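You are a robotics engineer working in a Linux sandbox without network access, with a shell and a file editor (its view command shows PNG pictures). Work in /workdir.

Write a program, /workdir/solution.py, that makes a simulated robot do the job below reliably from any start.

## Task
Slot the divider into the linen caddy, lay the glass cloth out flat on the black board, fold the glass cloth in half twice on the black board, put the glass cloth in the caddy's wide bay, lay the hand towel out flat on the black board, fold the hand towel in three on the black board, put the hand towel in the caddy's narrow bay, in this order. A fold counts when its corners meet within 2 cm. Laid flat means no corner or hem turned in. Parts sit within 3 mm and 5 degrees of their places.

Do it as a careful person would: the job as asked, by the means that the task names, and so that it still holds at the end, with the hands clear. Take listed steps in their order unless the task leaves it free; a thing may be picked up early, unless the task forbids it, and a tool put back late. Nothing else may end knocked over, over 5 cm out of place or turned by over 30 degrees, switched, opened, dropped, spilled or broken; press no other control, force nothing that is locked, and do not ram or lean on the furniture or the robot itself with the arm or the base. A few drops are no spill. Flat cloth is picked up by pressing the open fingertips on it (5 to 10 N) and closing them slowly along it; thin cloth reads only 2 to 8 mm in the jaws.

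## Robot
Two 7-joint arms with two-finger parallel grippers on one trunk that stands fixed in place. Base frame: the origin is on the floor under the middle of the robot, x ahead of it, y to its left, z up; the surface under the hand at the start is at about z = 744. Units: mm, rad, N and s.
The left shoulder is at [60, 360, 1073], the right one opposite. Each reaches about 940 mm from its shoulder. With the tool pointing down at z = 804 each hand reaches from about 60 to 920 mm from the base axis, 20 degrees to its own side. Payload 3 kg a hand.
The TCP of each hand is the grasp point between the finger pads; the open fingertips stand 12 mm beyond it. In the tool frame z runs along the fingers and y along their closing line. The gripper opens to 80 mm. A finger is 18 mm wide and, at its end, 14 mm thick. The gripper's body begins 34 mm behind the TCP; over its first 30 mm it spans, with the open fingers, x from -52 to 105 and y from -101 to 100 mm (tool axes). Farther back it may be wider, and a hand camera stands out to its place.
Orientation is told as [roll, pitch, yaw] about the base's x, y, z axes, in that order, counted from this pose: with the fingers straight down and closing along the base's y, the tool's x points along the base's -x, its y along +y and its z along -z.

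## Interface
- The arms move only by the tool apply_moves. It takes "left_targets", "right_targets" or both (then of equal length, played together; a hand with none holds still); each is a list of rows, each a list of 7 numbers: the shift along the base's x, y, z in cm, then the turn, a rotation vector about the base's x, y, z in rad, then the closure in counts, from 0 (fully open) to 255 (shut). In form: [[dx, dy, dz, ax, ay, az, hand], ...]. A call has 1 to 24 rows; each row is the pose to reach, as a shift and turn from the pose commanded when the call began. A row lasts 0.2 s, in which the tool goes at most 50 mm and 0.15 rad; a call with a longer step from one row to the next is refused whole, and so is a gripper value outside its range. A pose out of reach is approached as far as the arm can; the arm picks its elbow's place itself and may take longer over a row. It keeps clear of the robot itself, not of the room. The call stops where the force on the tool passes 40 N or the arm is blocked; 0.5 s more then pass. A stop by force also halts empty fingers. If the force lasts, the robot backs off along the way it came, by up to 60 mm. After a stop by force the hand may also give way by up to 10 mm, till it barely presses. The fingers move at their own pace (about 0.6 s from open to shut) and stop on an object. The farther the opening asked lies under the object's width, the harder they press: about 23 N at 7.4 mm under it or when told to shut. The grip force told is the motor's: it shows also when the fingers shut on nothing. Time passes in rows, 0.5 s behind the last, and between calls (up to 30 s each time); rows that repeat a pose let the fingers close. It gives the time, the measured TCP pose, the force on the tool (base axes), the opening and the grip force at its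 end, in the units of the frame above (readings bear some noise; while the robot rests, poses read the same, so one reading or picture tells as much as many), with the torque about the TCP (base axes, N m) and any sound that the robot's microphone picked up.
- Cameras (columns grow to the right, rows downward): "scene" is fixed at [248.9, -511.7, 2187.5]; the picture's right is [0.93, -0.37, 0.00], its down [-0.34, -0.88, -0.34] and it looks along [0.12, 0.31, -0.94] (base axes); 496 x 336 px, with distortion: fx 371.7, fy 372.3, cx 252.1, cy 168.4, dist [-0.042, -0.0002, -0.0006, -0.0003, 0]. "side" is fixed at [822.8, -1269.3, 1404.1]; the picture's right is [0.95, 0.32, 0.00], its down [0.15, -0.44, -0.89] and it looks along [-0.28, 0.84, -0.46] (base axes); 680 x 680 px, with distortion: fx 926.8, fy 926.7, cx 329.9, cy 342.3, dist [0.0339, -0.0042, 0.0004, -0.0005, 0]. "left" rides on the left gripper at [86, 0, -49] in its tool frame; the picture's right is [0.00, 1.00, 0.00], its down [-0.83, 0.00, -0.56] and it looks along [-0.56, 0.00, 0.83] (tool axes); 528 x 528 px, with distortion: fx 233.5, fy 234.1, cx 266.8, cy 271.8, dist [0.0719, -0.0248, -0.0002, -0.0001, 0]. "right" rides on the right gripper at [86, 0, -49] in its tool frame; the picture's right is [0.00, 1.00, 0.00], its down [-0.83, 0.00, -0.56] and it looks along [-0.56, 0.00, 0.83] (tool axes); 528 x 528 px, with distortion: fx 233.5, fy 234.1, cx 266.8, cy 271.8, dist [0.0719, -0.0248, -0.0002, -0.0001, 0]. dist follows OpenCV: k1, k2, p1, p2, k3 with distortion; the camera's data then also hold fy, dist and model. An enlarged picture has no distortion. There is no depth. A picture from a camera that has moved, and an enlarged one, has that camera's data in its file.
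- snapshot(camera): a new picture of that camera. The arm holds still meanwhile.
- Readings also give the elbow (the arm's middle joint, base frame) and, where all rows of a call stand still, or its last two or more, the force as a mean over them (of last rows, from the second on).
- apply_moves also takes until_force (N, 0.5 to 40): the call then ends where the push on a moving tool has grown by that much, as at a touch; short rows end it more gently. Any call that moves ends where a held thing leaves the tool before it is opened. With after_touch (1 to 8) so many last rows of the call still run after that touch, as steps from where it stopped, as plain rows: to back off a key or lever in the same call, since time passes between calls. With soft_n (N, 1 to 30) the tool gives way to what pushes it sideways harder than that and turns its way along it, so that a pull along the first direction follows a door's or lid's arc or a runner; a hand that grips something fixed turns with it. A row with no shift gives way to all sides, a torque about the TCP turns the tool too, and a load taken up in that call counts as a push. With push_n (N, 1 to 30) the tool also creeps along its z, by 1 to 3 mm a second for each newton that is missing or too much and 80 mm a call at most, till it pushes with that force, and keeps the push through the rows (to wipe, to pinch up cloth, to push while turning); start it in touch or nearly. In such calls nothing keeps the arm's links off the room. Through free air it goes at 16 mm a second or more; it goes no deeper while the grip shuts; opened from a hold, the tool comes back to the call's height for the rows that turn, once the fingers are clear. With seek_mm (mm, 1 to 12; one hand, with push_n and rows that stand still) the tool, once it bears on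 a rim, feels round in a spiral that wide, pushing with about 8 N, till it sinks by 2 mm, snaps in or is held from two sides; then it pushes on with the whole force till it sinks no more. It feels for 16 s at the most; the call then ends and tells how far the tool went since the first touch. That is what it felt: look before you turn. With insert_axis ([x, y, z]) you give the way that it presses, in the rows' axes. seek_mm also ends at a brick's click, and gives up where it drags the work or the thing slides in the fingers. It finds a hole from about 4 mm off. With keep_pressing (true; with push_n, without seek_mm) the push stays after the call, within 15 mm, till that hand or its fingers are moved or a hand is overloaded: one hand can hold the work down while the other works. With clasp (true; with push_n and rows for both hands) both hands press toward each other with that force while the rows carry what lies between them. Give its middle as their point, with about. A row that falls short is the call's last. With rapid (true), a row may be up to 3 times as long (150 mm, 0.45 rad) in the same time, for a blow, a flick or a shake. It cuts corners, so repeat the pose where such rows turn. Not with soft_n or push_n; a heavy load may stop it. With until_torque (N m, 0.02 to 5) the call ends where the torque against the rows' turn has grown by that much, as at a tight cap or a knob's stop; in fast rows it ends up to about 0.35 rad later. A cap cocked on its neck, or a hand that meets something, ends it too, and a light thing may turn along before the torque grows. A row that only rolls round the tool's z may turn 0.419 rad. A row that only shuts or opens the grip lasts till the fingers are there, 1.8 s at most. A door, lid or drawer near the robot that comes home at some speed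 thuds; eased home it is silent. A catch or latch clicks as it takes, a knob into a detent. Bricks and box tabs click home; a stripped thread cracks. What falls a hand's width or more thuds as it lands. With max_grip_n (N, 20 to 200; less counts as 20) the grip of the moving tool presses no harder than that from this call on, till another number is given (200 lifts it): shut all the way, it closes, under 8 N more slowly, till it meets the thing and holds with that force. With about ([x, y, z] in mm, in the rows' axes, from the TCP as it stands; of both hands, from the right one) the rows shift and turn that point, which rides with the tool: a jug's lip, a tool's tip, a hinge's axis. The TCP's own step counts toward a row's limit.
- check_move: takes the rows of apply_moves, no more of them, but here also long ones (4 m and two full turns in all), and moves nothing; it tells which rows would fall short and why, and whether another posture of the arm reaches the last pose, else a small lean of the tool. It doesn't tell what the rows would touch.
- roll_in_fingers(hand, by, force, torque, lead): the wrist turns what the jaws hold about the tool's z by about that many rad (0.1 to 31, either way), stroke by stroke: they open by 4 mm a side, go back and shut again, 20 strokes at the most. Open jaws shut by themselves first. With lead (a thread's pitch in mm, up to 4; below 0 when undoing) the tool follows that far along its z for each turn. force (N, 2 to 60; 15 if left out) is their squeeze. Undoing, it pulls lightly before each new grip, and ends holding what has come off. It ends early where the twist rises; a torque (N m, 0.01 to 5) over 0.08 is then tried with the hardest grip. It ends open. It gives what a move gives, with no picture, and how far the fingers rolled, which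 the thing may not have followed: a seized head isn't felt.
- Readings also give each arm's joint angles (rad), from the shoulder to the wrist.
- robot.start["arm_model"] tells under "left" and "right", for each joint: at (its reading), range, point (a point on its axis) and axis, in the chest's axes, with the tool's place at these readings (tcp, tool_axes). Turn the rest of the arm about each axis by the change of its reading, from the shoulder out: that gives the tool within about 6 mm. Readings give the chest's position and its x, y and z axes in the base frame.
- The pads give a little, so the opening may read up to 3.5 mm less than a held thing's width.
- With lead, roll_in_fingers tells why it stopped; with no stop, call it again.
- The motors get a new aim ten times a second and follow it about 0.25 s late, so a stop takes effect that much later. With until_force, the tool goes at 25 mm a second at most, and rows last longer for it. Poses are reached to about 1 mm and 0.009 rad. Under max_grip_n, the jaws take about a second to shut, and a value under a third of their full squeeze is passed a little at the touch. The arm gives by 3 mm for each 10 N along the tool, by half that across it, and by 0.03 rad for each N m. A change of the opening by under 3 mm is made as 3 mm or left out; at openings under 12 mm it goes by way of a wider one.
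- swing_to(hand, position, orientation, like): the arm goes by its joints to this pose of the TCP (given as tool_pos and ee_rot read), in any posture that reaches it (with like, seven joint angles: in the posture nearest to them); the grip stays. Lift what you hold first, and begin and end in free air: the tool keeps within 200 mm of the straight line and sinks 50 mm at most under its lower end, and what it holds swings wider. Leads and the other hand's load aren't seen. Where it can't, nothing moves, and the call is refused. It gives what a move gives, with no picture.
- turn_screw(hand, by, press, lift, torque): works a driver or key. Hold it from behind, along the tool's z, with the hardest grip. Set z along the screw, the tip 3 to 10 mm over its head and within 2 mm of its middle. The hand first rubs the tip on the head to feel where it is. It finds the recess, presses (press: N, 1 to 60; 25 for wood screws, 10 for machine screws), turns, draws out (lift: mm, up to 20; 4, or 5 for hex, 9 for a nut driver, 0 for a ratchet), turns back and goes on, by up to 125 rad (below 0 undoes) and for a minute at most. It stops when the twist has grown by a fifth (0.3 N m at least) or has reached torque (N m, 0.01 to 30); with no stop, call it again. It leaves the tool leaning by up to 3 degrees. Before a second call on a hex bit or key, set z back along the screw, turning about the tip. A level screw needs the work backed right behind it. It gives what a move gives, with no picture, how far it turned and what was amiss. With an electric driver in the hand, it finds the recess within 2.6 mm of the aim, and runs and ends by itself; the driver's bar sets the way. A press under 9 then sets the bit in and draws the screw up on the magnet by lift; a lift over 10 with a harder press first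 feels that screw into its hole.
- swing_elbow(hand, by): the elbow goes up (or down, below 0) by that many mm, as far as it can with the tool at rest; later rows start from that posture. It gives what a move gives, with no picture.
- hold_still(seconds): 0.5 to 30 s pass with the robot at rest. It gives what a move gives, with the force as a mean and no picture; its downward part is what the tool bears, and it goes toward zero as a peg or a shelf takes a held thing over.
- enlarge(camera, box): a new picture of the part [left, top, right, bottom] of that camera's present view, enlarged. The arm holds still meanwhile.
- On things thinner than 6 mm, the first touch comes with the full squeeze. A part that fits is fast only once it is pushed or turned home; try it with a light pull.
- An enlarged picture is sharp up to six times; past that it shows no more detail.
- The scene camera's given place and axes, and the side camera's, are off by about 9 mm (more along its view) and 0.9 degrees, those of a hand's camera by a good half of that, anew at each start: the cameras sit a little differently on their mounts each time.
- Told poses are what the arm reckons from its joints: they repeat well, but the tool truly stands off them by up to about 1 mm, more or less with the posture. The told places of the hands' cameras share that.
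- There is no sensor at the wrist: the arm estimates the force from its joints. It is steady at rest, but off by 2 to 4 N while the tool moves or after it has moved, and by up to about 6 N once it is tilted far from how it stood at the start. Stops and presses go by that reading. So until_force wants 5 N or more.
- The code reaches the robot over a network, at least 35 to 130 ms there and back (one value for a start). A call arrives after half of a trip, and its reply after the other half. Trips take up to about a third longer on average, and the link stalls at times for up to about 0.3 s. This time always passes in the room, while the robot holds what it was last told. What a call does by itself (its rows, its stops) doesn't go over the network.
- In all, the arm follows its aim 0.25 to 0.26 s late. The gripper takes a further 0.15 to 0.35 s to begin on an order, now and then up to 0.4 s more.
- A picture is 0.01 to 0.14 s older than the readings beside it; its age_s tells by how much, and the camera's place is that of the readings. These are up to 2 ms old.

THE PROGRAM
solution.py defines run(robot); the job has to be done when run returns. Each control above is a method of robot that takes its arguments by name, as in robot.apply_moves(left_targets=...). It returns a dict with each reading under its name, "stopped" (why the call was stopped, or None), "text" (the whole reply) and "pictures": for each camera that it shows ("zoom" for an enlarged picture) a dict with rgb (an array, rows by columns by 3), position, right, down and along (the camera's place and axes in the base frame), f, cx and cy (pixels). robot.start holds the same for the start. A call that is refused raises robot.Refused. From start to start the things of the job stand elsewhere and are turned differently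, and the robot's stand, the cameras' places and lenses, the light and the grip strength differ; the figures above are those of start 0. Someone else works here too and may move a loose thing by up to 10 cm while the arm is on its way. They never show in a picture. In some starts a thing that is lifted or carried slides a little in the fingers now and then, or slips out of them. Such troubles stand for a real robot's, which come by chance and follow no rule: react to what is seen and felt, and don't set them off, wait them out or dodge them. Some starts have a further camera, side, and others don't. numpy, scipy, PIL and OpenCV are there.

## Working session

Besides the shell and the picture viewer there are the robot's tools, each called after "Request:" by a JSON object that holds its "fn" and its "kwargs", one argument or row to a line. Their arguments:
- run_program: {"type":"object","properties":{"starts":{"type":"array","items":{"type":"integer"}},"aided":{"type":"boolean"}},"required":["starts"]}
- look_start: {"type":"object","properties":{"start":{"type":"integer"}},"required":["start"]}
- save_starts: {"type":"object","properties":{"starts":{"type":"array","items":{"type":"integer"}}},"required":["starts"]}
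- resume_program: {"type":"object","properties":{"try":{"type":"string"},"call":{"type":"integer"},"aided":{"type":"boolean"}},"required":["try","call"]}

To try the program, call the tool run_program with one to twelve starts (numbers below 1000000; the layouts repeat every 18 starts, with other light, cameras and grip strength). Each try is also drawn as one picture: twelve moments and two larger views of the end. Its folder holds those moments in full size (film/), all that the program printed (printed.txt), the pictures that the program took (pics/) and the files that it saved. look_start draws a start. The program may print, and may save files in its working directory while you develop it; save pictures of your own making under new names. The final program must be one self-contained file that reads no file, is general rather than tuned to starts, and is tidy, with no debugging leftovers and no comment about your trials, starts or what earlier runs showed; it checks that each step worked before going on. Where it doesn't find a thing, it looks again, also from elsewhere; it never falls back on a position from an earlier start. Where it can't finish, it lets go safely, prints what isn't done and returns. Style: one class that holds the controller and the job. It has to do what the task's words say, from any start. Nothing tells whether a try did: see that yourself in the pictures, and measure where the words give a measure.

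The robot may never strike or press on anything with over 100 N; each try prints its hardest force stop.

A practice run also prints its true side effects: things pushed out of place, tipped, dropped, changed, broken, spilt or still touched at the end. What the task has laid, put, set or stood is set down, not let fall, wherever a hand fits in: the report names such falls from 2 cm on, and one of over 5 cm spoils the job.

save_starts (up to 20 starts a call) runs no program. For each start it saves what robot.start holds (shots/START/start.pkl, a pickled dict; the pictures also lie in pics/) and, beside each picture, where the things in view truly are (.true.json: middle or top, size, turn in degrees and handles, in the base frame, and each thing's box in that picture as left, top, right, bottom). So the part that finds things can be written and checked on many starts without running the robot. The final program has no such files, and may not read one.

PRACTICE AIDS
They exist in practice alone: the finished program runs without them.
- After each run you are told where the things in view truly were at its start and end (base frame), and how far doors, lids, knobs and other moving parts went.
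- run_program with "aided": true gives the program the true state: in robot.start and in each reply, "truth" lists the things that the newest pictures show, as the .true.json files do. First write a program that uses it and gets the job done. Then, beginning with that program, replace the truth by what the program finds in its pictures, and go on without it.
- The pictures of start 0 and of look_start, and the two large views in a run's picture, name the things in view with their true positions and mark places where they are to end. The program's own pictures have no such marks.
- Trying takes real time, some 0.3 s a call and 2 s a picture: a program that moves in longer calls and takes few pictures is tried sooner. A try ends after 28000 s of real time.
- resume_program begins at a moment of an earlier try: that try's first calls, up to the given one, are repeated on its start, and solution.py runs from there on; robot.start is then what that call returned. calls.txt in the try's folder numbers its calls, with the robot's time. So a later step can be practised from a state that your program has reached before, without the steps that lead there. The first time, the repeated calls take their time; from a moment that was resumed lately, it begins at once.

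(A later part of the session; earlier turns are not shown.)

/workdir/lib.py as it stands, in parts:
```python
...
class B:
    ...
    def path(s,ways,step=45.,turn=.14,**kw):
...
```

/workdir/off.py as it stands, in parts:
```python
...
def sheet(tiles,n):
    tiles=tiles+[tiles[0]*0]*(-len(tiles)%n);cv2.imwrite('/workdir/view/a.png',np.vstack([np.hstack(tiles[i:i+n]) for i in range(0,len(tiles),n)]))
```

Request:
{"fn": "run_program", "kwargs": {
  "starts": [144,145,146,147,148,149,150,151,152,153,154,155]
}}

```text
start 144: the program ran to its end; ended at 1596 s after 922 calls; force stops 1, the hardest at 40 N; side effects: none; picture: runs/105_start144/film.png
truly, at the start (base frame, mm): divider middle [645.0, -396.0, 766.0], turned 7.0 degrees; glass cloth middle [469.0, 423.0, 774.0], its own corners [[475.0, 414.0, 741.0], [467.0, 313.0, 750.0], [530.0, 410.0, 741.0], [394.0, 489.0, 741.0]], 13% lying open; black board top [525.0, 28.0, 744.0], turned -90.0 degrees; caddy's wide bay top [430.0, -486.0, 746.0], turned -90.0 degrees; hand towel middle [700.0, 366.0, 762.0], its own corners [[729.0, 361.0, 743.0], [747.0, 269.0, 770.0], [781.0, 346.0, 762.0], [716.0, 499.0, 747.0]], 31% lying open; caddy's narrow bay top [430.0, -301.0, 746.0], turned -90.0 degrees
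truly, at the end (base frame, mm): divider middle [430.0, -382.0, 772.0], turned 90.0 degrees; glass cloth middle [474.0, -485.0, 754.0], its own corners [[537.0, -416.0, 747.0], [573.0, -425.0, 754.0], [569.0, -417.0, 748.0], [563.0, -431.0, 747.0]], 23% lying open; black board top [525.0, 28.0, 744.0], turned -90.0 degrees; caddy's wide bay top [429.0, -486.0, 746.0], turned -90.0 degrees; hand towel middle [441.0, -298.0, 756.0], its own corners [[560.0, -230.0, 771.0], [318.0, -251.0, 764.0], [331.0, -357.0, 765.0], [561.0, -332.0, 758.0]], 35% lying open; caddy's narrow bay top [429.0, -301.0, 746.0], turned -90.0 degrees; linen caddy middle [429.0, -405.0, 767.0], turned -90.0 degrees

start 145: the program ran to its end; ended at 1083 s after 610 calls; force stops 4, the hardest at 40 N; side effects: none; picture: runs/105_start145/film.png
truly, at the start (base frame, mm): divider middle [820.0, -448.0, 766.0], turned -4.0 degrees; glass cloth middle [584.0, 359.0, 769.0], its own corners [[599.0, 345.0, 741.0], [591.0, 248.0, 748.0], [627.0, 354.0, 741.0], [517.0, 498.0, 741.0]], 17% lying open; black board top [675.0, -22.0, 744.0], turned -90.0 degrees; caddy's wide bay top [580.0, -536.0, 746.0], turned -90.0 degrees; hand towel middle [802.0, 305.0, 761.0], its own corners [[829.0, 296.0, 743.0], [851.0, 204.0, 771.0], [877.0, 267.0, 758.0], [822.0, 449.0, 749.0]], 32% lying open; caddy's narrow bay top [580.0, -351.0, 746.0], turned -90.0 degrees; linen caddy middle [580.0, -455.0, 767.0], turned -90.0 degrees
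truly, at the end (base frame, mm): divider middle [582.0, -432.0, 772.0], turned -90.0 degrees; glass cloth middle [606.0, -534.0, 753.0], its own corners [[718.0, -473.0, 747.0], [700.0, -464.0, 773.0], [705.0, -473.0, 763.0], [714.0, -466.0, 747.0]], 25% lying open; black board top [675.0, -22.0, 744.0], turned -90.0 degrees; caddy's wide bay top [581.0, -536.0, 746.0], turned -90.0 degrees; hand towel middle [573.0, -363.0, 758.0], its own corners [[464.0, -416.0, 776.0], [699.0, -392.0, 755.0], [677.0, -292.0, 774.0], [445.0, -323.0, 769.0]], 32% lying open; caddy's narrow bay top [581.0, -351.0, 746.0], turned -90.0 degrees; linen caddy middle [581.0, -455.0, 767.0], turned -90.0 degrees

start 146: the program ran to its end; ended at 1550 s after 891 calls; force stops 4, the hardest at 40 N; side effects: none; picture: runs/105_start146/film.png
truly, at the start (base frame, mm): divider middle [679.0, -410.0, 766.0], turned 25.0 degrees; glass cloth middle [446.0, 412.0, 773.0], its own corners [[464.0, 392.0, 746.0], [438.0, 306.0, 741.0], [524.0, 419.0, 741.0], [400.0, 519.0, 741.0]], 14% lying open; black board top [525.0, 28.0, 744.0], turned -90.0 degrees; caddy's wide bay top [430.0, -486.0, 746.0], turned -90.0 degrees; hand towel middle [696.0, 413.0, 762.0], its own corners [[724.0, 406.0, 743.0], [745.0, 326.0, 776.0], [770.0, 378.0, 763.0], [723.0, 534.0, 746.0]], 29% lying open; caddy's narrow bay top [430.0, -301.0, 746.0], turned -90.0 degrees
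truly, at the end (base frame, mm): divider middle [432.0, -382.0, 772.0], turned 90.0 degrees; glass cloth middle [461.0, -480.0, 752.0], its own corners [[566.0, -415.0, 747.0], [570.0, -424.0, 763.0], [569.0, -421.0, 747.0], [560.0, -409.0, 755.0]], 26% lying open; black board top [525.0, 28.0, 744.0], turned -90.0 degrees; caddy's wide bay top [431.0, -486.0, 746.0], turned -90.0 degrees; hand towel middle [420.0, -294.0, 755.0], its own corners [[294.0, -351.0, 760.0], [541.0, -345.0, 764.0], [543.0, -235.0, 755.0], [299.0, -255.0, 755.0]], 36% lying open; caddy's narrow bay top [431.0, -301.0, 746.0], turned -90.0 degrees; linen caddy middle [431.0, -405.0, 767.0], turned -90.0 degrees

start 147: the program ran to its end; ended at 716 s after 425 calls; force stops 3, the hardest at 40 N; side effects: none; picture: runs/105_start147/film.png
truly, at the start (base frame, mm): divider middle [766.0, -662.0, 766.0], turned 17.0 degrees; glass cloth middle [536.0, 72.0, 767.0], its own corners [[537.0, 55.0, 741.0], [525.0, -35.0, 741.0], [593.0, 70.0, 741.0], [522.0, 232.0, 741.0]], 22% lying open; black board top [625.0, -272.0, 744.0], turned -90.0 degrees; caddy's wide bay top [530.0, -786.0, 746.0], turned -90.0 degrees; hand towel middle [787.0, 94.0, 760.0], its own corners [[818.0, 95.0, 743.0], [868.0, 21.0, 772.0], [872.0, 62.0, 761.0], [744.0, 236.0, 749.0]], 31% lying open; caddy's narrow bay top [530.0, -601.0, 746.0], turned -90.0 degrees; linen caddy middle [530.0, -705.0, 767.0], turned -90.0 degrees
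truly, at the end (base frame, mm): divider middle [520.0, -680.0, 772.0], turned 90.0 degrees; glass cloth middle [396.0, 546.0, 753.0], its own corners [[421.0, 636.0, 772.0], [503.0, 439.0, 716.0], [381.0, 580.0, 741.0], [443.0, 472.0, 741.0]], 22% lying open; black board top [625.0, -272.0, 744.0], turned -90.0 degrees; caddy's wide bay top [520.0, -784.0, 746.0], turned -90.0 degrees; hand towel middle [785.0, 93.0, 758.0], its own corners [[818.0, 95.0, 743.0], [890.0, 3.0, 743.0], [864.0, 51.0, 751.0], [745.0, 238.0, 749.0]], 36% lying open; caddy's narrow bay top [519.0, -599.0, 746.0], turned -90.0 degrees; linen caddy middle [519.0, -703.0, 767.0], turned -90.0 degrees
Stopped because the glass cloth could not be folded and stowed. Not done: lay the glass cloth out flat; fold the glass cloth in half twice; put the glass cloth in the wide bay; lay the hand towel out flat; fold the hand towel in three; put the hand towel in the narrow bay.

start 148: the program ran to its end; ended at 761 s after 453 calls; force stops 4, the hardest at 40 N; side effects: none; picture: runs/105_start148/film.png
truly, at the start (base frame, mm): divider middle [677.0, -632.0, 766.0], turned -24.0 degrees; glass cloth middle [413.0, 121.0, 767.0], its own corners [[418.0, 93.0, 745.0], [396.0, 17.0, 745.0], [463.0, 130.0, 741.0], [436.0, 281.0, 741.0]], 20% lying open; black board top [525.0, -222.0, 744.0], turned -90.0 degrees; caddy's wide bay top [430.0, -736.0, 746.0], turned -90.0 degrees; hand towel middle [635.0, 142.0, 761.0], its own corners [[659.0, 127.0, 743.0], [646.0, 34.0, 772.0], [691.0, 70.0, 756.0], [705.0, 257.0, 749.0]], 30% lying open; caddy's narrow bay top [430.0, -551.0, 746.0], turned -90.0 degrees; linen caddy middle [430.0, -655.0, 767.0], turned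 -90.0 degrees
truly, at the end (base frame, mm): divider middle [432.0, -632.0, 772.0], turned -90.0 degrees; glass cloth middle [461.0, -741.0, 751.0], its own corners [[559.0, -668.0, 747.0], [559.0, -664.0, 748.0], [555.0, -667.0, 758.0], [562.0, -681.0, 747.0]], 24% lying open; black board top [525.0, -222.0, 744.0], turned -90.0 degrees; caddy's wide bay top [432.0, -736.0, 746.0], turned -90.0 degrees; hand towel middle [415.0, -552.0, 755.0], its own corners [[293.0, -502.0, 755.0], [538.0, -506.0, 756.0], [541.0, -602.0, 767.0], [296.0, -601.0, 767.0]], 35% lying open; caddy's narrow bay top [432.0, -551.0, 746.0], turned -90.0 degrees; linen caddy middle [432.0, -655.0, 767.0], turned -90.0 degrees

start 149: the program ran to its end; ended at 985 s after 594 calls; force stops 0; side effects: none; picture: runs/105_start149/film.png
truly, at the start (base frame, mm): divider middle [681.0, -437.0, 766.0], turned 3.0 degrees; glass cloth middle [505.0, 351.0, 768.0], its own corners [[517.0, 324.0, 745.0], [472.0, 247.0, 745.0], [569.0, 341.0, 741.0], [565.0, 498.0, 743.0]], 15% lying open; black board top [575.0, -22.0, 744.0], turned -90.0 degrees; caddy's wide bay top [480.0, -536.0, 746.0], turned -90.0 degrees; hand towel middle [737.0, 348.0, 757.0], its own corners [[763.0, 328.0, 743.0], [731.0, 230.0, 763.0], [806.0, 263.0, 750.0], [815.0, 477.0, 748.0]], 37% lying open; caddy's narrow bay top [480.0, -351.0, 746.0], turned -90.0 degrees; linen caddy middle [480.0, -455.0, 767.0], turned -90.0 degrees
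truly, at the end (base frame, mm): divider middle [482.0, -433.0, 772.0], turned -90.0 degrees; glass cloth middle [515.0, -534.0, 752.0], its own corners [[618.0, -474.0, 747.0], [617.0, -473.0, 750.0], [624.0, -476.0, 749.0], [611.0, -492.0, 747.0]], 25% lying open; black board top [575.0, -22.0, 744.0], turned -90.0 degrees; caddy's wide bay top [481.0, -537.0, 746.0], turned -90.0 degrees; hand towel middle [495.0, -346.0, 756.0], its own corners [[611.0, -290.0, 760.0], [371.0, -311.0, 755.0], [397.0, -419.0, 767.0], [622.0, -389.0, 768.0]], 34% lying open; caddy's narrow bay top [482.0, -352.0, 746.0], turned -90.0 degrees; linen caddy middle [481.0, -456.0, 767.0], turned -90.0 degrees

start 150: the program ran to its end; ended at 1635 s after 952 calls; force stops 0; side effects: none; picture: runs/105_start150/film.png
truly, at the start (base frame, mm): divider middle [829.0, -372.0, 766.0], turned 25.0 degrees; glass cloth middle [477.0, 387.0, 768.0], its own corners [[490.0, 366.0, 741.0], [478.0, 276.0, 747.0], [532.0, 379.0, 741.0], [437.0, 478.0, 778.0]], 15% lying open; black board top [625.0, 28.0, 744.0], turned -90.0 degrees; caddy's wide bay top [530.0, -486.0, 746.0], turned -90.0 degrees; hand towel middle [790.0, 422.0, 760.0], its own corners [[817.0, 403.0, 743.0], [775.0, 311.0, 765.0], [831.0, 356.0, 760.0], [867.0, 541.0, 749.0]], 31% lying open; caddy's narrow bay top [530.0, -301.0, 746.0], turned -90.0 degrees; linen caddy middle [530.0, -405.0, 767.0], turned -90.0 degrees
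truly, at the end (base frame, mm): divider middle [531.0, -380.0, 772.0], turned -90.0 degrees; glass cloth middle [512.0, -481.0, 753.0], its own corners [[413.0, -558.0, 747.0], [410.0, -553.0, 760.0], [417.0, -557.0, 758.0], [418.0, -556.0, 748.0]], 25% lying open; black board top [625.0, 28.0, 744.0], turned -90.0 degrees; caddy's wide bay top [530.0, -484.0, 746.0], turned -90.0 degrees; hand towel middle [552.0, -292.0, 756.0], its own corners [[436.0, -351.0, 771.0], [673.0, -335.0, 761.0], [673.0, -252.0, 755.0], [429.0, -248.0, 760.0]], 35% lying open; caddy's narrow bay top [531.0, -299.0, 746.0], turned -90.0 degrees; linen caddy middle [531.0, -403.0, 767.0], turned -90.0 degrees

start 151: the program ran to its end; ended at 888 s after 528 calls; force stops 0; side effects: none; picture: runs/105_start151/film.png
truly, at the start (base frame, mm): divider middle [768.0, -356.0, 766.0], turned 17.0 degrees; glass cloth middle [520.0, 450.0, 771.0], its own corners [[532.0, 431.0, 741.0], [533.0, 340.0, 766.0], [581.0, 433.0, 741.0], [463.0, 534.0, 741.0]], 14% lying open; black board top [625.0, 28.0, 744.0], turned -90.0 degrees; caddy's wide bay top [530.0, -486.0, 746.0], turned -90.0 degrees; hand towel middle [798.0, 383.0, 759.0], its own corners [[817.0, 364.0, 743.0], [797.0, 275.0, 770.0], [845.0, 293.0, 744.0], [868.0, 515.0, 749.0]], 34% lying open; caddy's narrow bay top [530.0, -301.0, 746.0], turned -90.0 degrees; linen caddy middle [530.0, -405.0, 767.0], turned -90.0 degrees
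truly, at the end (base frame, mm): divider middle [523.0, -383.0, 772.0], turned -90.0 degrees; glass cloth middle [498.0, -492.0, 751.0], its own corners [[389.0, -558.0, 755.0], [396.0, -560.0, 747.0], [397.0, -567.0, 747.0], [390.0, -563.0, 747.0]], 25% lying open; black board top [625.0, 28.0, 744.0], turned -90.0 degrees; caddy's wide bay top [523.0, -487.0, 746.0], turned -90.0 degrees; hand towel middle [524.0, -297.0, 755.0], its own corners [[410.0, -230.0, 751.0], [652.0, -261.0, 770.0], [636.0, -355.0, 755.0], [403.0, -337.0, 757.0]], 35% lying open; caddy's narrow bay top [522.0, -302.0, 746.0], turned -90.0 degrees; linen caddy middle [522.0, -406.0, 767.0], turned -90.0 degrees

start 152: the program ran to its end; ended at 2312 s after 1261 calls; force stops 5, the hardest at 40 N; side effects: none; picture: runs/105_start152/film.png
truly, at the start (base frame, mm): divider middle [725.0, -734.0, 766.0], turned -3.0 degrees; glass cloth middle [487.0, 71.0, 767.0], its own corners [[503.0, 39.0, 741.0], [466.0, -34.0, 741.0], [548.0, 44.0, 741.0], [466.0, 146.0, 741.0]], 13% lying open; black board top [575.0, -322.0, 744.0], turned -90.0 degrees; caddy's wide bay top [480.0, -836.0, 746.0], turned -90.0 degrees; hand towel middle [747.0, 57.0, 762.0], its own corners [[773.0, 48.0, 743.0], [792.0, -41.0, 771.0], [820.0, 15.0, 763.0], [746.0, 189.0, 745.0]], 27% lying open; caddy's narrow bay top [480.0, -651.0, 746.0], turned -90.0 degrees; linen caddy middle [480.0, -755.0, 767.0], turned -90.0 degrees
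truly, at the end (base frame, mm): divider middle [480.0, -730.0, 772.0], turned -90.0 degrees; glass cloth middle [441.0, -828.0, 755.0], its own corners [[335.0, -871.0, 747.0], [336.0, -895.0, 754.0], [358.0, -892.0, 767.0], [365.0, -898.0, 757.0]], 25% lying open; black board top [575.0, -322.0, 744.0], turned -90.0 degrees; caddy's wide bay top [479.0, -835.0, 746.0], turned -90.0 degrees; hand towel middle [747.0, 57.0, 762.0], its own corners [[773.0, 48.0, 743.0], [792.0, -41.0, 771.0], [820.0, 15.0, 763.0], [746.0, 189.0, 745.0]], 27% lying open; caddy's narrow bay top [480.0, -650.0, 746.0], turned -90.0 degrees; linen caddy middle [480.0, -754.0, 767.0], turned -90.0 degrees
Stopped because the hand towel could not be folded and stowed. Not done: lay the hand towel out flat; fold the hand towel in three; put the hand towel in the narrow bay.

start 153: the program ran to its end; ended at 2216 s after 1090 calls; force stops 6, the hardest at 40 N; side effects: none; picture: runs/105_start153/film.png
truly, at the start (base frame, mm): divider middle [741.0, -730.0, 766.0], turned 18.0 degrees; glass cloth middle [471.0, 39.0, 774.0], its own corners [[492.0, 18.0, 741.0], [493.0, -75.0, 757.0], [534.0, 0.0, 755.0], [405.0, 177.0, 741.0]], 16% lying open; black board top [575.0, -322.0, 744.0], turned -90.0 degrees; caddy's wide bay top [480.0, -836.0, 746.0], turned -90.0 degrees; hand towel middle [689.0, 57.0, 761.0], its own corners [[715.0, 52.0, 743.0], [744.0, -43.0, 765.0], [772.0, 33.0, 761.0], [710.0, 181.0, 746.0]], 31% lying open; caddy's narrow bay top [480.0, -651.0, 746.0], turned -90.0 degrees; linen caddy middle [480.0, -755.0, 767.0], turned -90.0 degrees
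truly, at the end (base frame, mm): divider middle [480.0, -732.0, 772.0], turned 90.0 degrees; glass cloth middle [652.0, -221.0, 749.0], its own corners [[576.0, 15.0, 752.0], [461.0, -242.0, 745.0], [762.0, -445.0, 759.0], [616.0, -245.0, 760.0]], 65% lying open; black board top [575.0, -322.0, 744.0], turned -90.0 degrees; caddy's wide bay top [479.0, -837.0, 746.0], turned -90.0 degrees; hand towel middle [691.0, 55.0, 760.0], its own corners [[715.0, 52.0, 743.0], [786.0, -50.0, 743.0], [775.0, 37.0, 762.0], [710.0, 181.0, 746.0]], 35% lying open; caddy's narrow bay top [479.0, -652.0, 746.0], turned -90.0 degrees; linen caddy middle [479.0, -756.0, 767.0], turned -90.0 degrees
Stopped because the glass cloth could not be folded and stowed. Not done: lay the glass cloth out flat; fold the glass cloth in half twice; put the glass cloth in the wide bay; lay the hand towel out flat; fold the hand towel in three; put the hand towel in the narrow bay.

start 154: the program ran to its end; ended at 1532 s after 888 calls; force stops 2, the hardest at 40 N; side effects: none; picture: runs/105_start154/film.png
truly, at the start (base frame, mm): divider middle [689.0, -471.0, 766.0], turned 0.0 degrees; glass cloth middle [434.0, 329.0, 771.0], its own corners [[458.0, 302.0, 741.0], [445.0, 220.0, 763.0], [493.0, 317.0, 741.0], [393.0, 435.0, 741.0]], 13% lying open; black board top [525.0, -72.0, 744.0], turned -90.0 degrees; caddy's wide bay top [430.0, -586.0, 746.0], turned -90.0 degrees; hand towel middle [696.0, 296.0, 757.0], its own corners [[728.0, 293.0, 743.0], [760.0, 194.0, 759.0], [804.0, 276.0, 756.0], [662.0, 448.0, 748.0]], 36% lying open; caddy's narrow bay top [430.0, -401.0, 746.0], turned -90.0 degrees; linen caddy middle [430.0, -505.0, 767.0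], turned -90.0 degrees
truly, at the end (base frame, mm): divider middle [428.0, -480.0, 772.0], turned -90.0 degrees; glass cloth middle [458.0, -588.0, 751.0], its own corners [[552.0, -520.0, 757.0], [536.0, -525.0, 747.0], [552.0, -515.0, 747.0], [552.0, -502.0, 759.0]], 25% lying open; black board top [525.0, -72.0, 744.0], turned -90.0 degrees; caddy's wide bay top [427.0, -585.0, 746.0], turned -90.0 degrees; hand towel middle [445.0, -402.0, 755.0], its own corners [[566.0, -462.0, 762.0], [326.0, -448.0, 769.0], [329.0, -348.0, 757.0], [567.0, -366.0, 760.0]], 35% lying open; caddy's narrow bay top [428.0, -400.0, 746.0], turned -90.0 degrees; linen caddy middle [428.0, -504.0, 767.0], turned -90.0 degrees

start 155: the program ran to its end; ended at 1126 s after 651 calls; force stops 2, the hardest at 40 N; side effects: none; picture: runs/105_start155/film.png
truly, at the start (base frame, mm): divider middle [748.0, -721.0, 766.0], turned 17.0 degrees; glass cloth middle [508.0, 114.0, 769.0], its own corners [[512.0, 101.0, 741.0], [471.0, 10.0, 741.0], [546.0, 84.0, 741.0], [510.0, 274.0, 741.0]], 17% lying open; black board top [625.0, -272.0, 744.0], turned -90.0 degrees; caddy's wide bay top [530.0, -786.0, 746.0], turned -90.0 degrees; hand towel middle [790.0, 130.0, 760.0], its own corners [[820.0, 116.0, 743.0], [784.0, 12.0, 748.0], [844.0, 64.0, 765.0], [846.0, 263.0, 749.0]], 33% lying open; caddy's narrow bay top [530.0, -601.0, 746.0], turned -90.0 degrees; linen caddy middle [530.0, -705.0, 767.0], turned -90.0 degrees
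truly, at the end (base frame, mm): divider middle [533.0, -683.0, 772.0], turned 90.0 degrees; glass cloth middle [548.0, -788.0, 755.0], its own corners [[647.0, -745.0, 747.0], [645.0, -712.0, 747.0], [629.0, -708.0, 757.0], [592.0, -789.0, 747.0]], 24% lying open; black board top [625.0, -272.0, 744.0], turned -90.0 degrees; caddy's wide bay top [532.0, -787.0, 746.0], turned -90.0 degrees; hand towel middle [531.0, -603.0, 756.0], its own corners [[415.0, -550.0, 757.0], [655.0, -562.0, 758.0], [646.0, -671.0, 761.0], [407.0, -649.0, 770.0]], 34% lying open; caddy's narrow bay top [532.0, -602.0, 746.0], turned -90.0 degrees; linen caddy middle [532.0, -706.0, 767.0], turned -90.0 degrees
```

```bash
cd /workdir && ls runs/105_start147 runs/105_start147/film; ls runs/105_start147/pics | grep png | tr '\n' ' '; echo; tail -5 runs/105_start147/calls.txt | cut -c1-300; for r in runs/105_*; do echo $r $(stat -c %y $r/calls.txt | cut -c12-19) $(stat -c %y $r/pics/$(ls $r/pics | tail -1) | cut -c12-19) $(tail -1 $r/calls.txt | cut -c1-40); done
```

```text
runs/105_start147:
calls.txt
film
film.png
pics
printed.txt
solution.py

runs/105_start147/film:
00_0s.png
01_30s.png
02_65s.png
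03_101s.png
04_145s.png
05_213s.png
06_299s.png
07_415s.png
08_553s.png
09_606s.png
10_663s.png
11_716s.png
000_left.png 000_right.png 000_scene.png 000_side.png 002_scene.png 006_left.png 008_left.png 011_left.png 013_right.png 015_right.png 018_right.png 020_right.png 024_right.png 026_right.png 029_right.png 031_right.png 038_right.png 051_right.png 053_right.png 056_right.png 058_right.png 065_right.png 074_right.png 076_right.png 083_scene.png 085_left.png 086_zoom.png 101_right.png 102_zoom.png 121_right.png 122_zoom.png 142_right.png 145_right.png 147_right.png 148_zoom.png 162_right.png 163_zoom.png 180_right.png 182_right.png 183_zoom.png 199_right.png 202_right.png 204_right.png 205_zoom.png 213_right.png 215_right.png 217_right.png 218_zoom.png 221_left.png 222_right.png 233_left.png 234_right.png 248_right.png 249_zoom.png 258_right.png 260_right.png 261_zoom.png 263_left.png 264_right.png 272_right.png 275_left.png 276_right.png 289_right.png 291_right.png 292_zoom.png 294_scene.png 296_right.png 297_zoom.png 309_right.png 310_zoom.png 323_right.png 324_zoom.png 340_right.png 342_scene.png 344_left.png 346_left.png 348_right.png 350_right.png 352_right.png 354_right.png 356_scene.png 358_left.png 360_left.png 362_right.png 364_right.png 366_right.png 368_right.png 370_scene.png 372_left.png 374_left.png 376_right.png 378_right.png 380_right.png 382_right.png 384_scene.png 386_left.png 389_left.png 391_right.png 393_right.png 395_right.png 397_right.png 399_scene.png 401_left.png 403_left.png 405_right.png 407_right.png 409_right.png 411_right.png 413_scene.png 415_left.png 417_left.png 419_right.png 422_right.png 424_right.png 426_right.png 428_scene.png 430_left.png 432_left.png 434_right.png 436_right.png 438_right.png 440_right.png 442_scene.png 444_left.png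 446_left.png 448_right.png 450_right.png 452_right.png 454_right.png 456_scene.png 458_left.png 460_left.png 462_right.png 464_right.png 466_right.png 468_right.png 
421 711.3 s apply_moves
422 711.4 s snapshot
423 712.8 s apply_moves
424 712.9 s snapshot
425 715.6 s apply_moves
runs/105_start144 00:00:00 00:00:00 920 1595.6 s apply_moves
runs/105_start145 00:00:00 00:00:00 608 1083.0 s apply_moves
runs/105_start146 00:00:00 00:00:00 890 1550.2 s apply_moves
runs/105_start147 00:00:00 00:00:00 425 715.6 s apply_moves
runs/105_start148 00:00:00 00:00:00 453 761.4 s apply_moves
runs/105_start149 00:00:00 00:00:00 592 984.6 s apply_moves
runs/105_start150 00:00:00 00:00:00 949 1634.9 s apply_moves
runs/105_start151 00:00:00 00:00:00 528 888.1 s apply_moves
runs/105_start152 00:00:00 00:00:00 1260 2311.8 s apply_moves
runs/105_start153 00:00:00 00:00:00 1090 2215.5 s apply_moves
runs/105_start154 00:00:00 00:00:00 888 1531.5 s apply_moves
runs/105_start155 00:00:00 00:00:00 650 1125.7 s apply_moves
```

View /workdir/runs/105_start147/film.png

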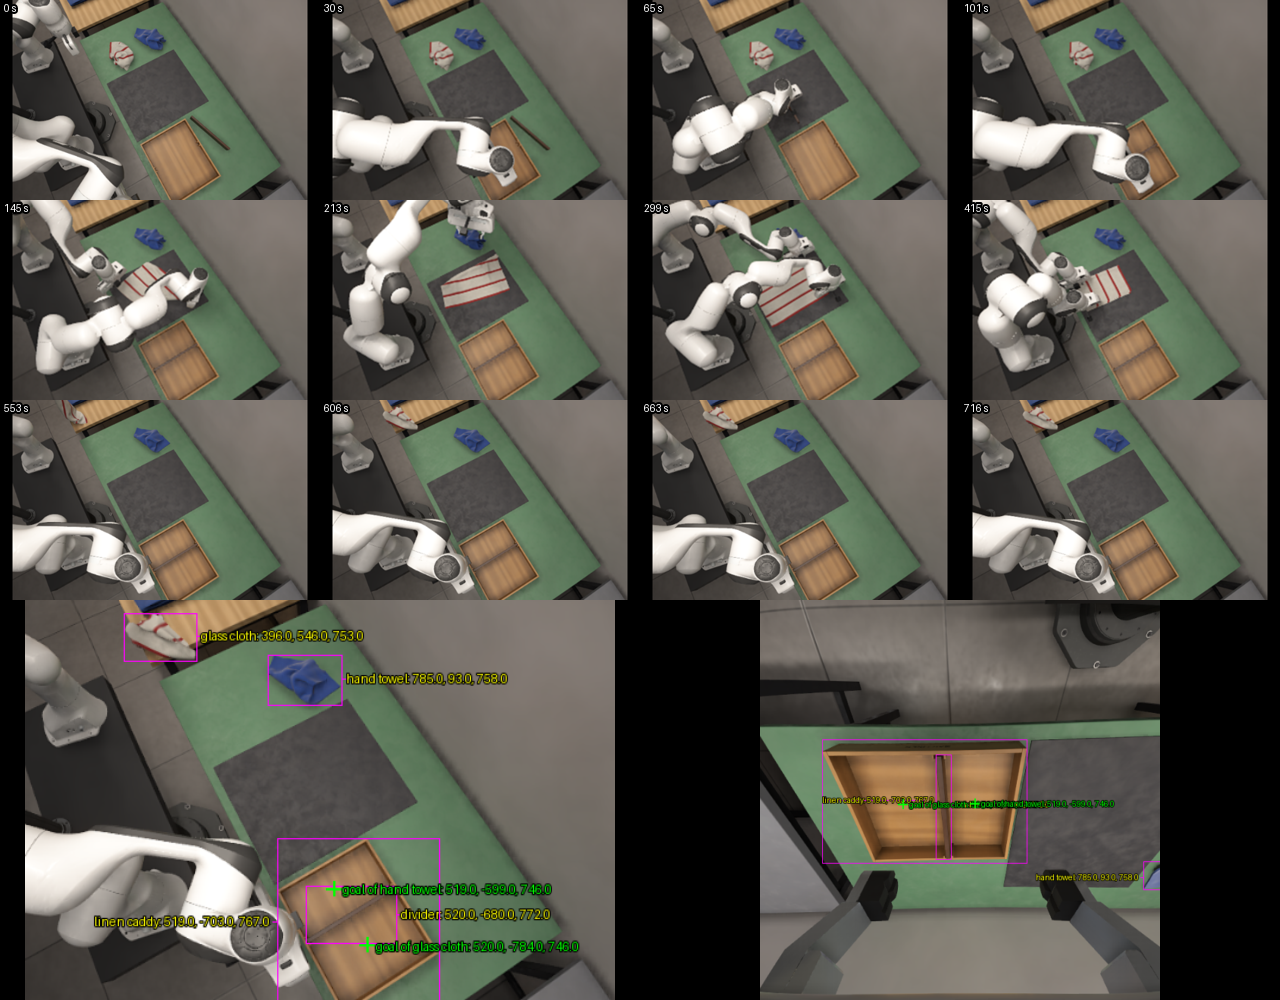

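```bash
cd /workdir && cat > pp.py <<'EOF'
import sys,glob,cv2,numpy as np,os
# pp.py cols size run:name-or-range ...
cols,size=int(sys.argv[1]),int(sys.argv[2]);T=[]
for a in sys.argv[3:]:
    r,sel,*kind=a.split(':');fs=sorted(glob.glob('runs/*%s/pics/*.png'%r),key=lambda f:int(os.path.basename(f).split('_')[0]))
    for part in sel.split(','):
        lo,hi=(list(map(int,part.split('-')))*2)[:2] if '-' in part else (int(part),int(part))
        for f in fs:
            n=int(os.path.basename(f).split('_')[0])
            if lo<=n<=hi and (not kind or kind[0] in os.path.basename(f)):
                im=cv2.imread(f);s=size/max(im.shape[:2]);im=cv2.resize(im,None,fx=s,fy=s,interpolation=cv2.INTER_AREA);t=np.zeros((size,size,3),np.uint8);t[:im.shape[0],:im.shape[1]]=im[:size,:size]
                cv2.putText(t,r[-3:]+' '+os.path.basename(f)[:-4],(3,13),0,.42,(0,255,255),1);T.append(t)
T+=[T[0]*0]*(-len(T)%cols);cv2.imwrite('view/a.png',np.vstack([np.hstack(T[i:i+cols]) for i in range(0,len(T),cols)]));print(len(T))
EOF
rm -f view/a.png; python3 pp.py 4 330 105_start147:249,261,272,292,297,310,323,324,340,342,344,346; sed -n 278,302p runs/105_start147/calls.txt | tr '\n' ';'; cat runs/105_start147/pics/324_zoom.json | head -c 600
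```

```text
12
278 512.3 s apply_moves;279 514.7 s apply_moves;280 514.8 s snapshot;281 515.2 s enlarge;282 520.0 s apply_moves;283 521.2 s apply_moves;284 523.2 s apply_moves;285 524.4 s apply_moves;286 527.5 s apply_moves;287 529.3 s apply_moves;288 530.2 s apply_moves;289 535.4 s apply_moves;290 541.5 s apply_moves;291 542.5 s apply_moves;292 543.7 s apply_moves;293 544.6 s apply_moves;294 545.9 s apply_moves;295 549.3 s apply_moves;296 549.6 s snapshot;297 552.6 s apply_moves;298 552.7 s snapshot;299 555.8 s apply_moves;300 555.9 s snapshot;301 557.2 s apply_moves;302 557.3 s snapshot;{"position": [637.1, -230.8, 1214.4], "right": [-0.2131, 0.977, 0.0033], "down": [0.9474, 0.2058, 0.2448], "along": [0.2385, 0.0552, -0.9696], "f": 697.5, "cx": 396.0, "cy": 376.1, "age_s": 0.033}
```

View /workdir/view/a.png

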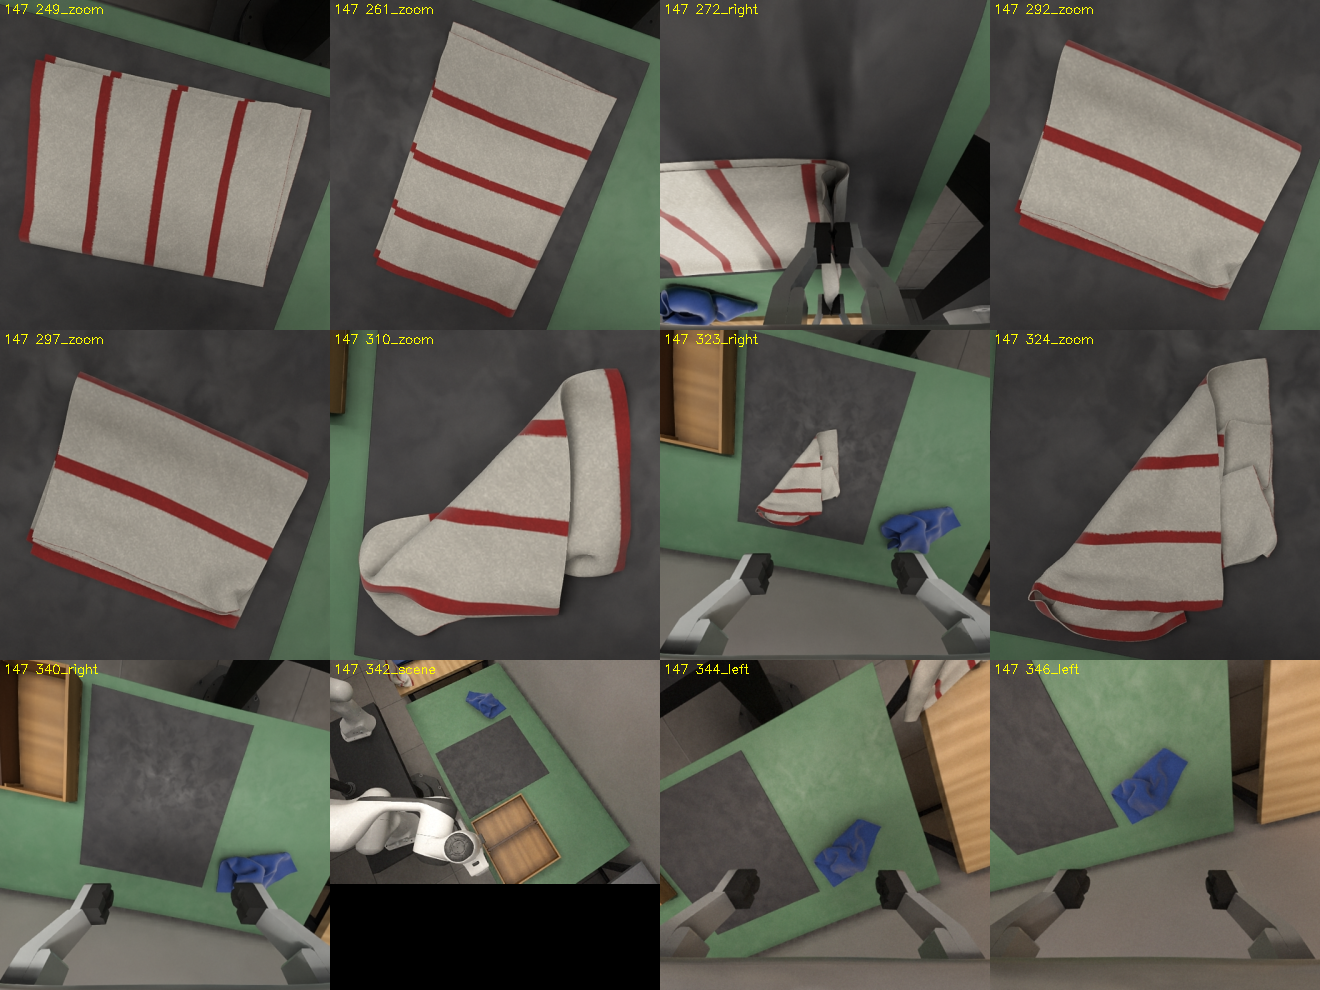

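```bash
cd /workdir && rm -f view/a.png; python3 pp.py 12 135 105_start152:0-2000:zoom 105_start153:0-2000:zoom
```

```text
144
```

View /workdir/view/a.png

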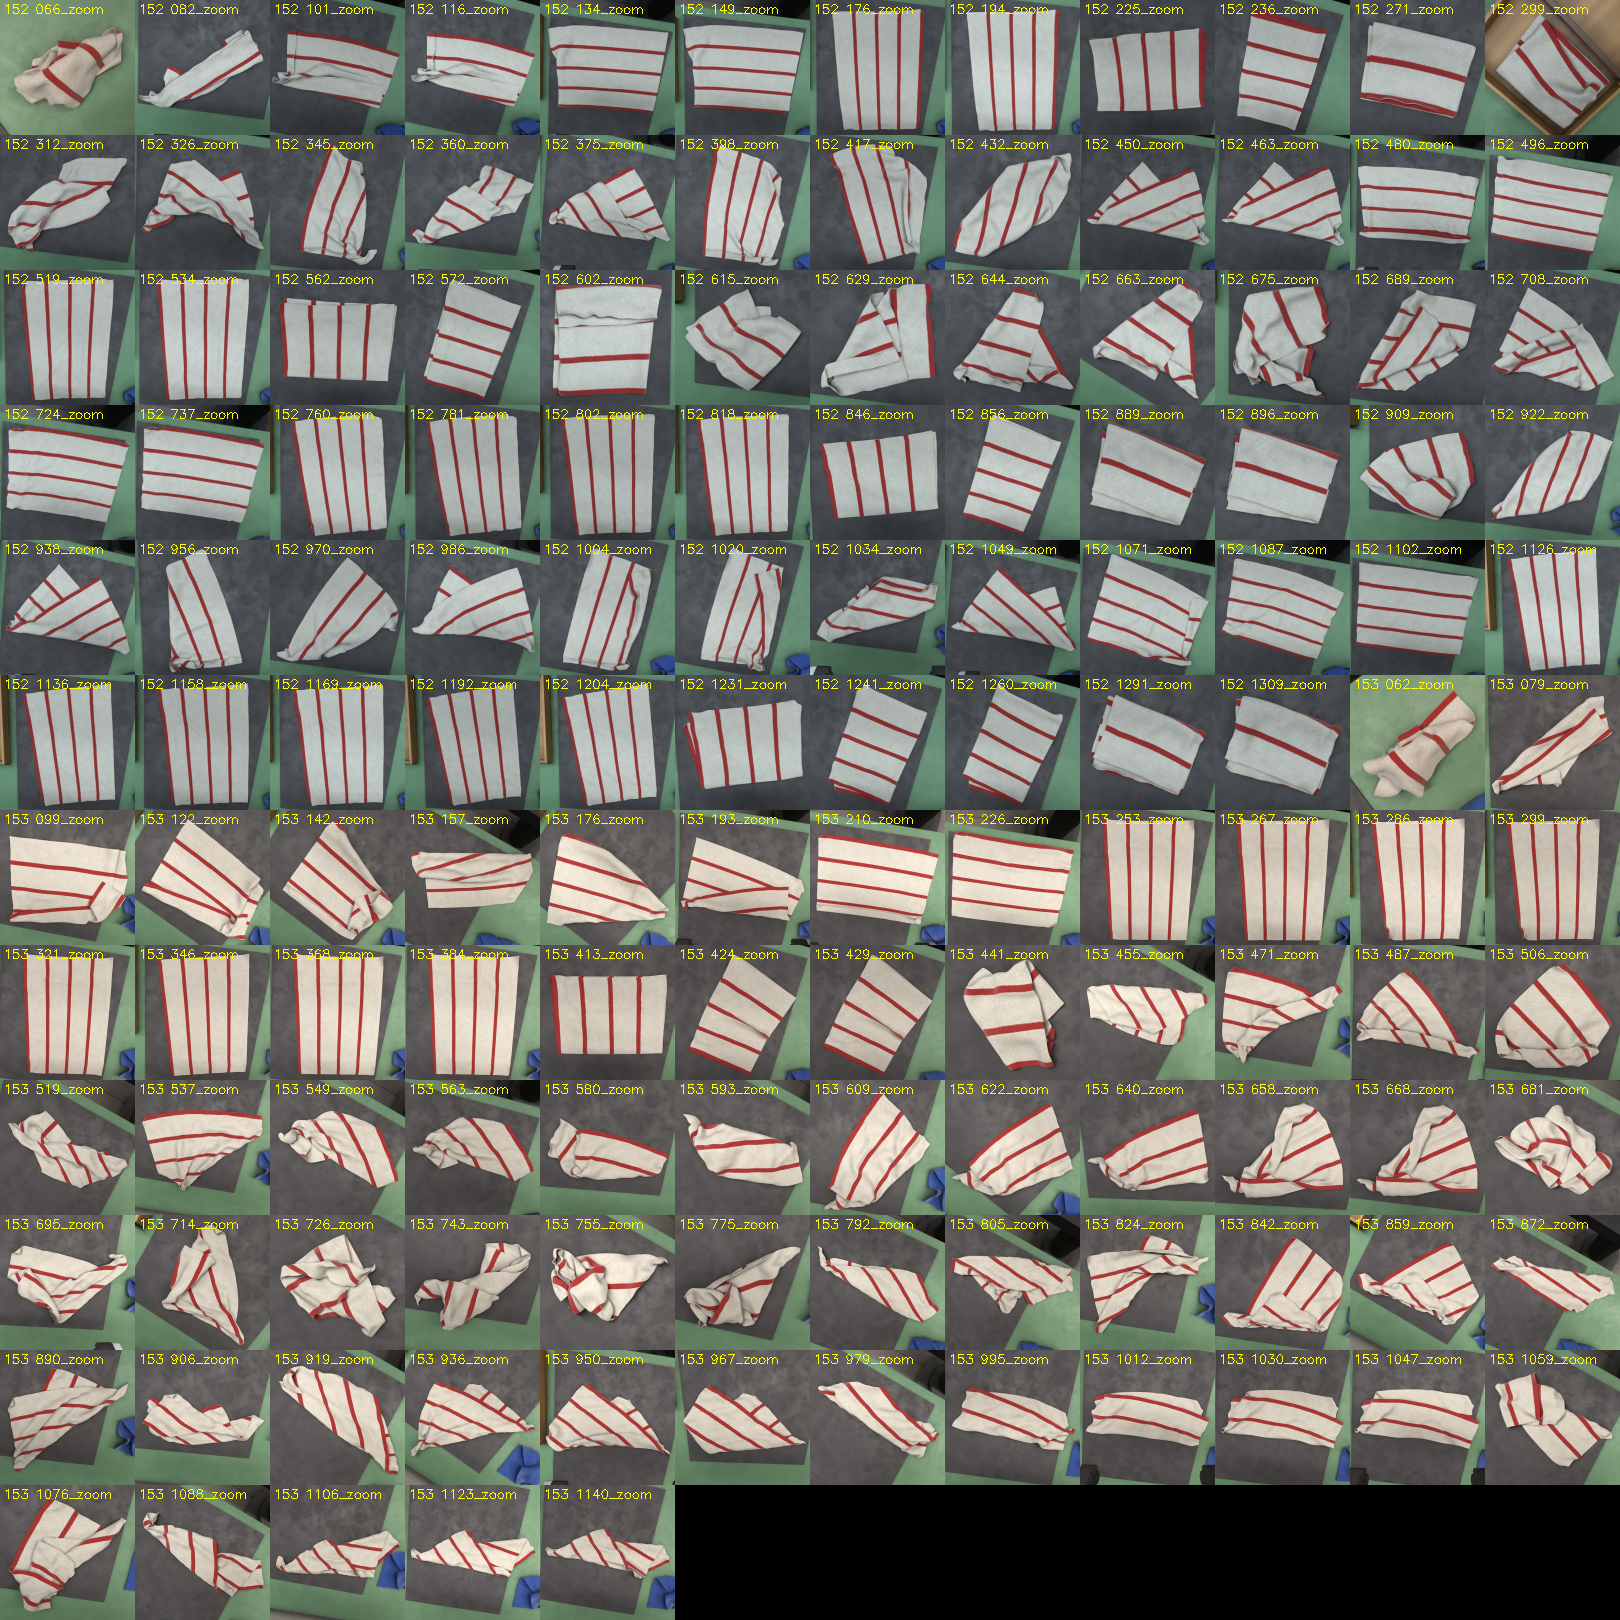

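```bash
cd /workdir && rm -f view/a.png; python3 pp.py 14 118 105_start144:0-2000:zoom 105_start155:0-2000:zoom 105_start154:0-2000:zoom 105_start146:0-2000:zoom
```

```text
168
```

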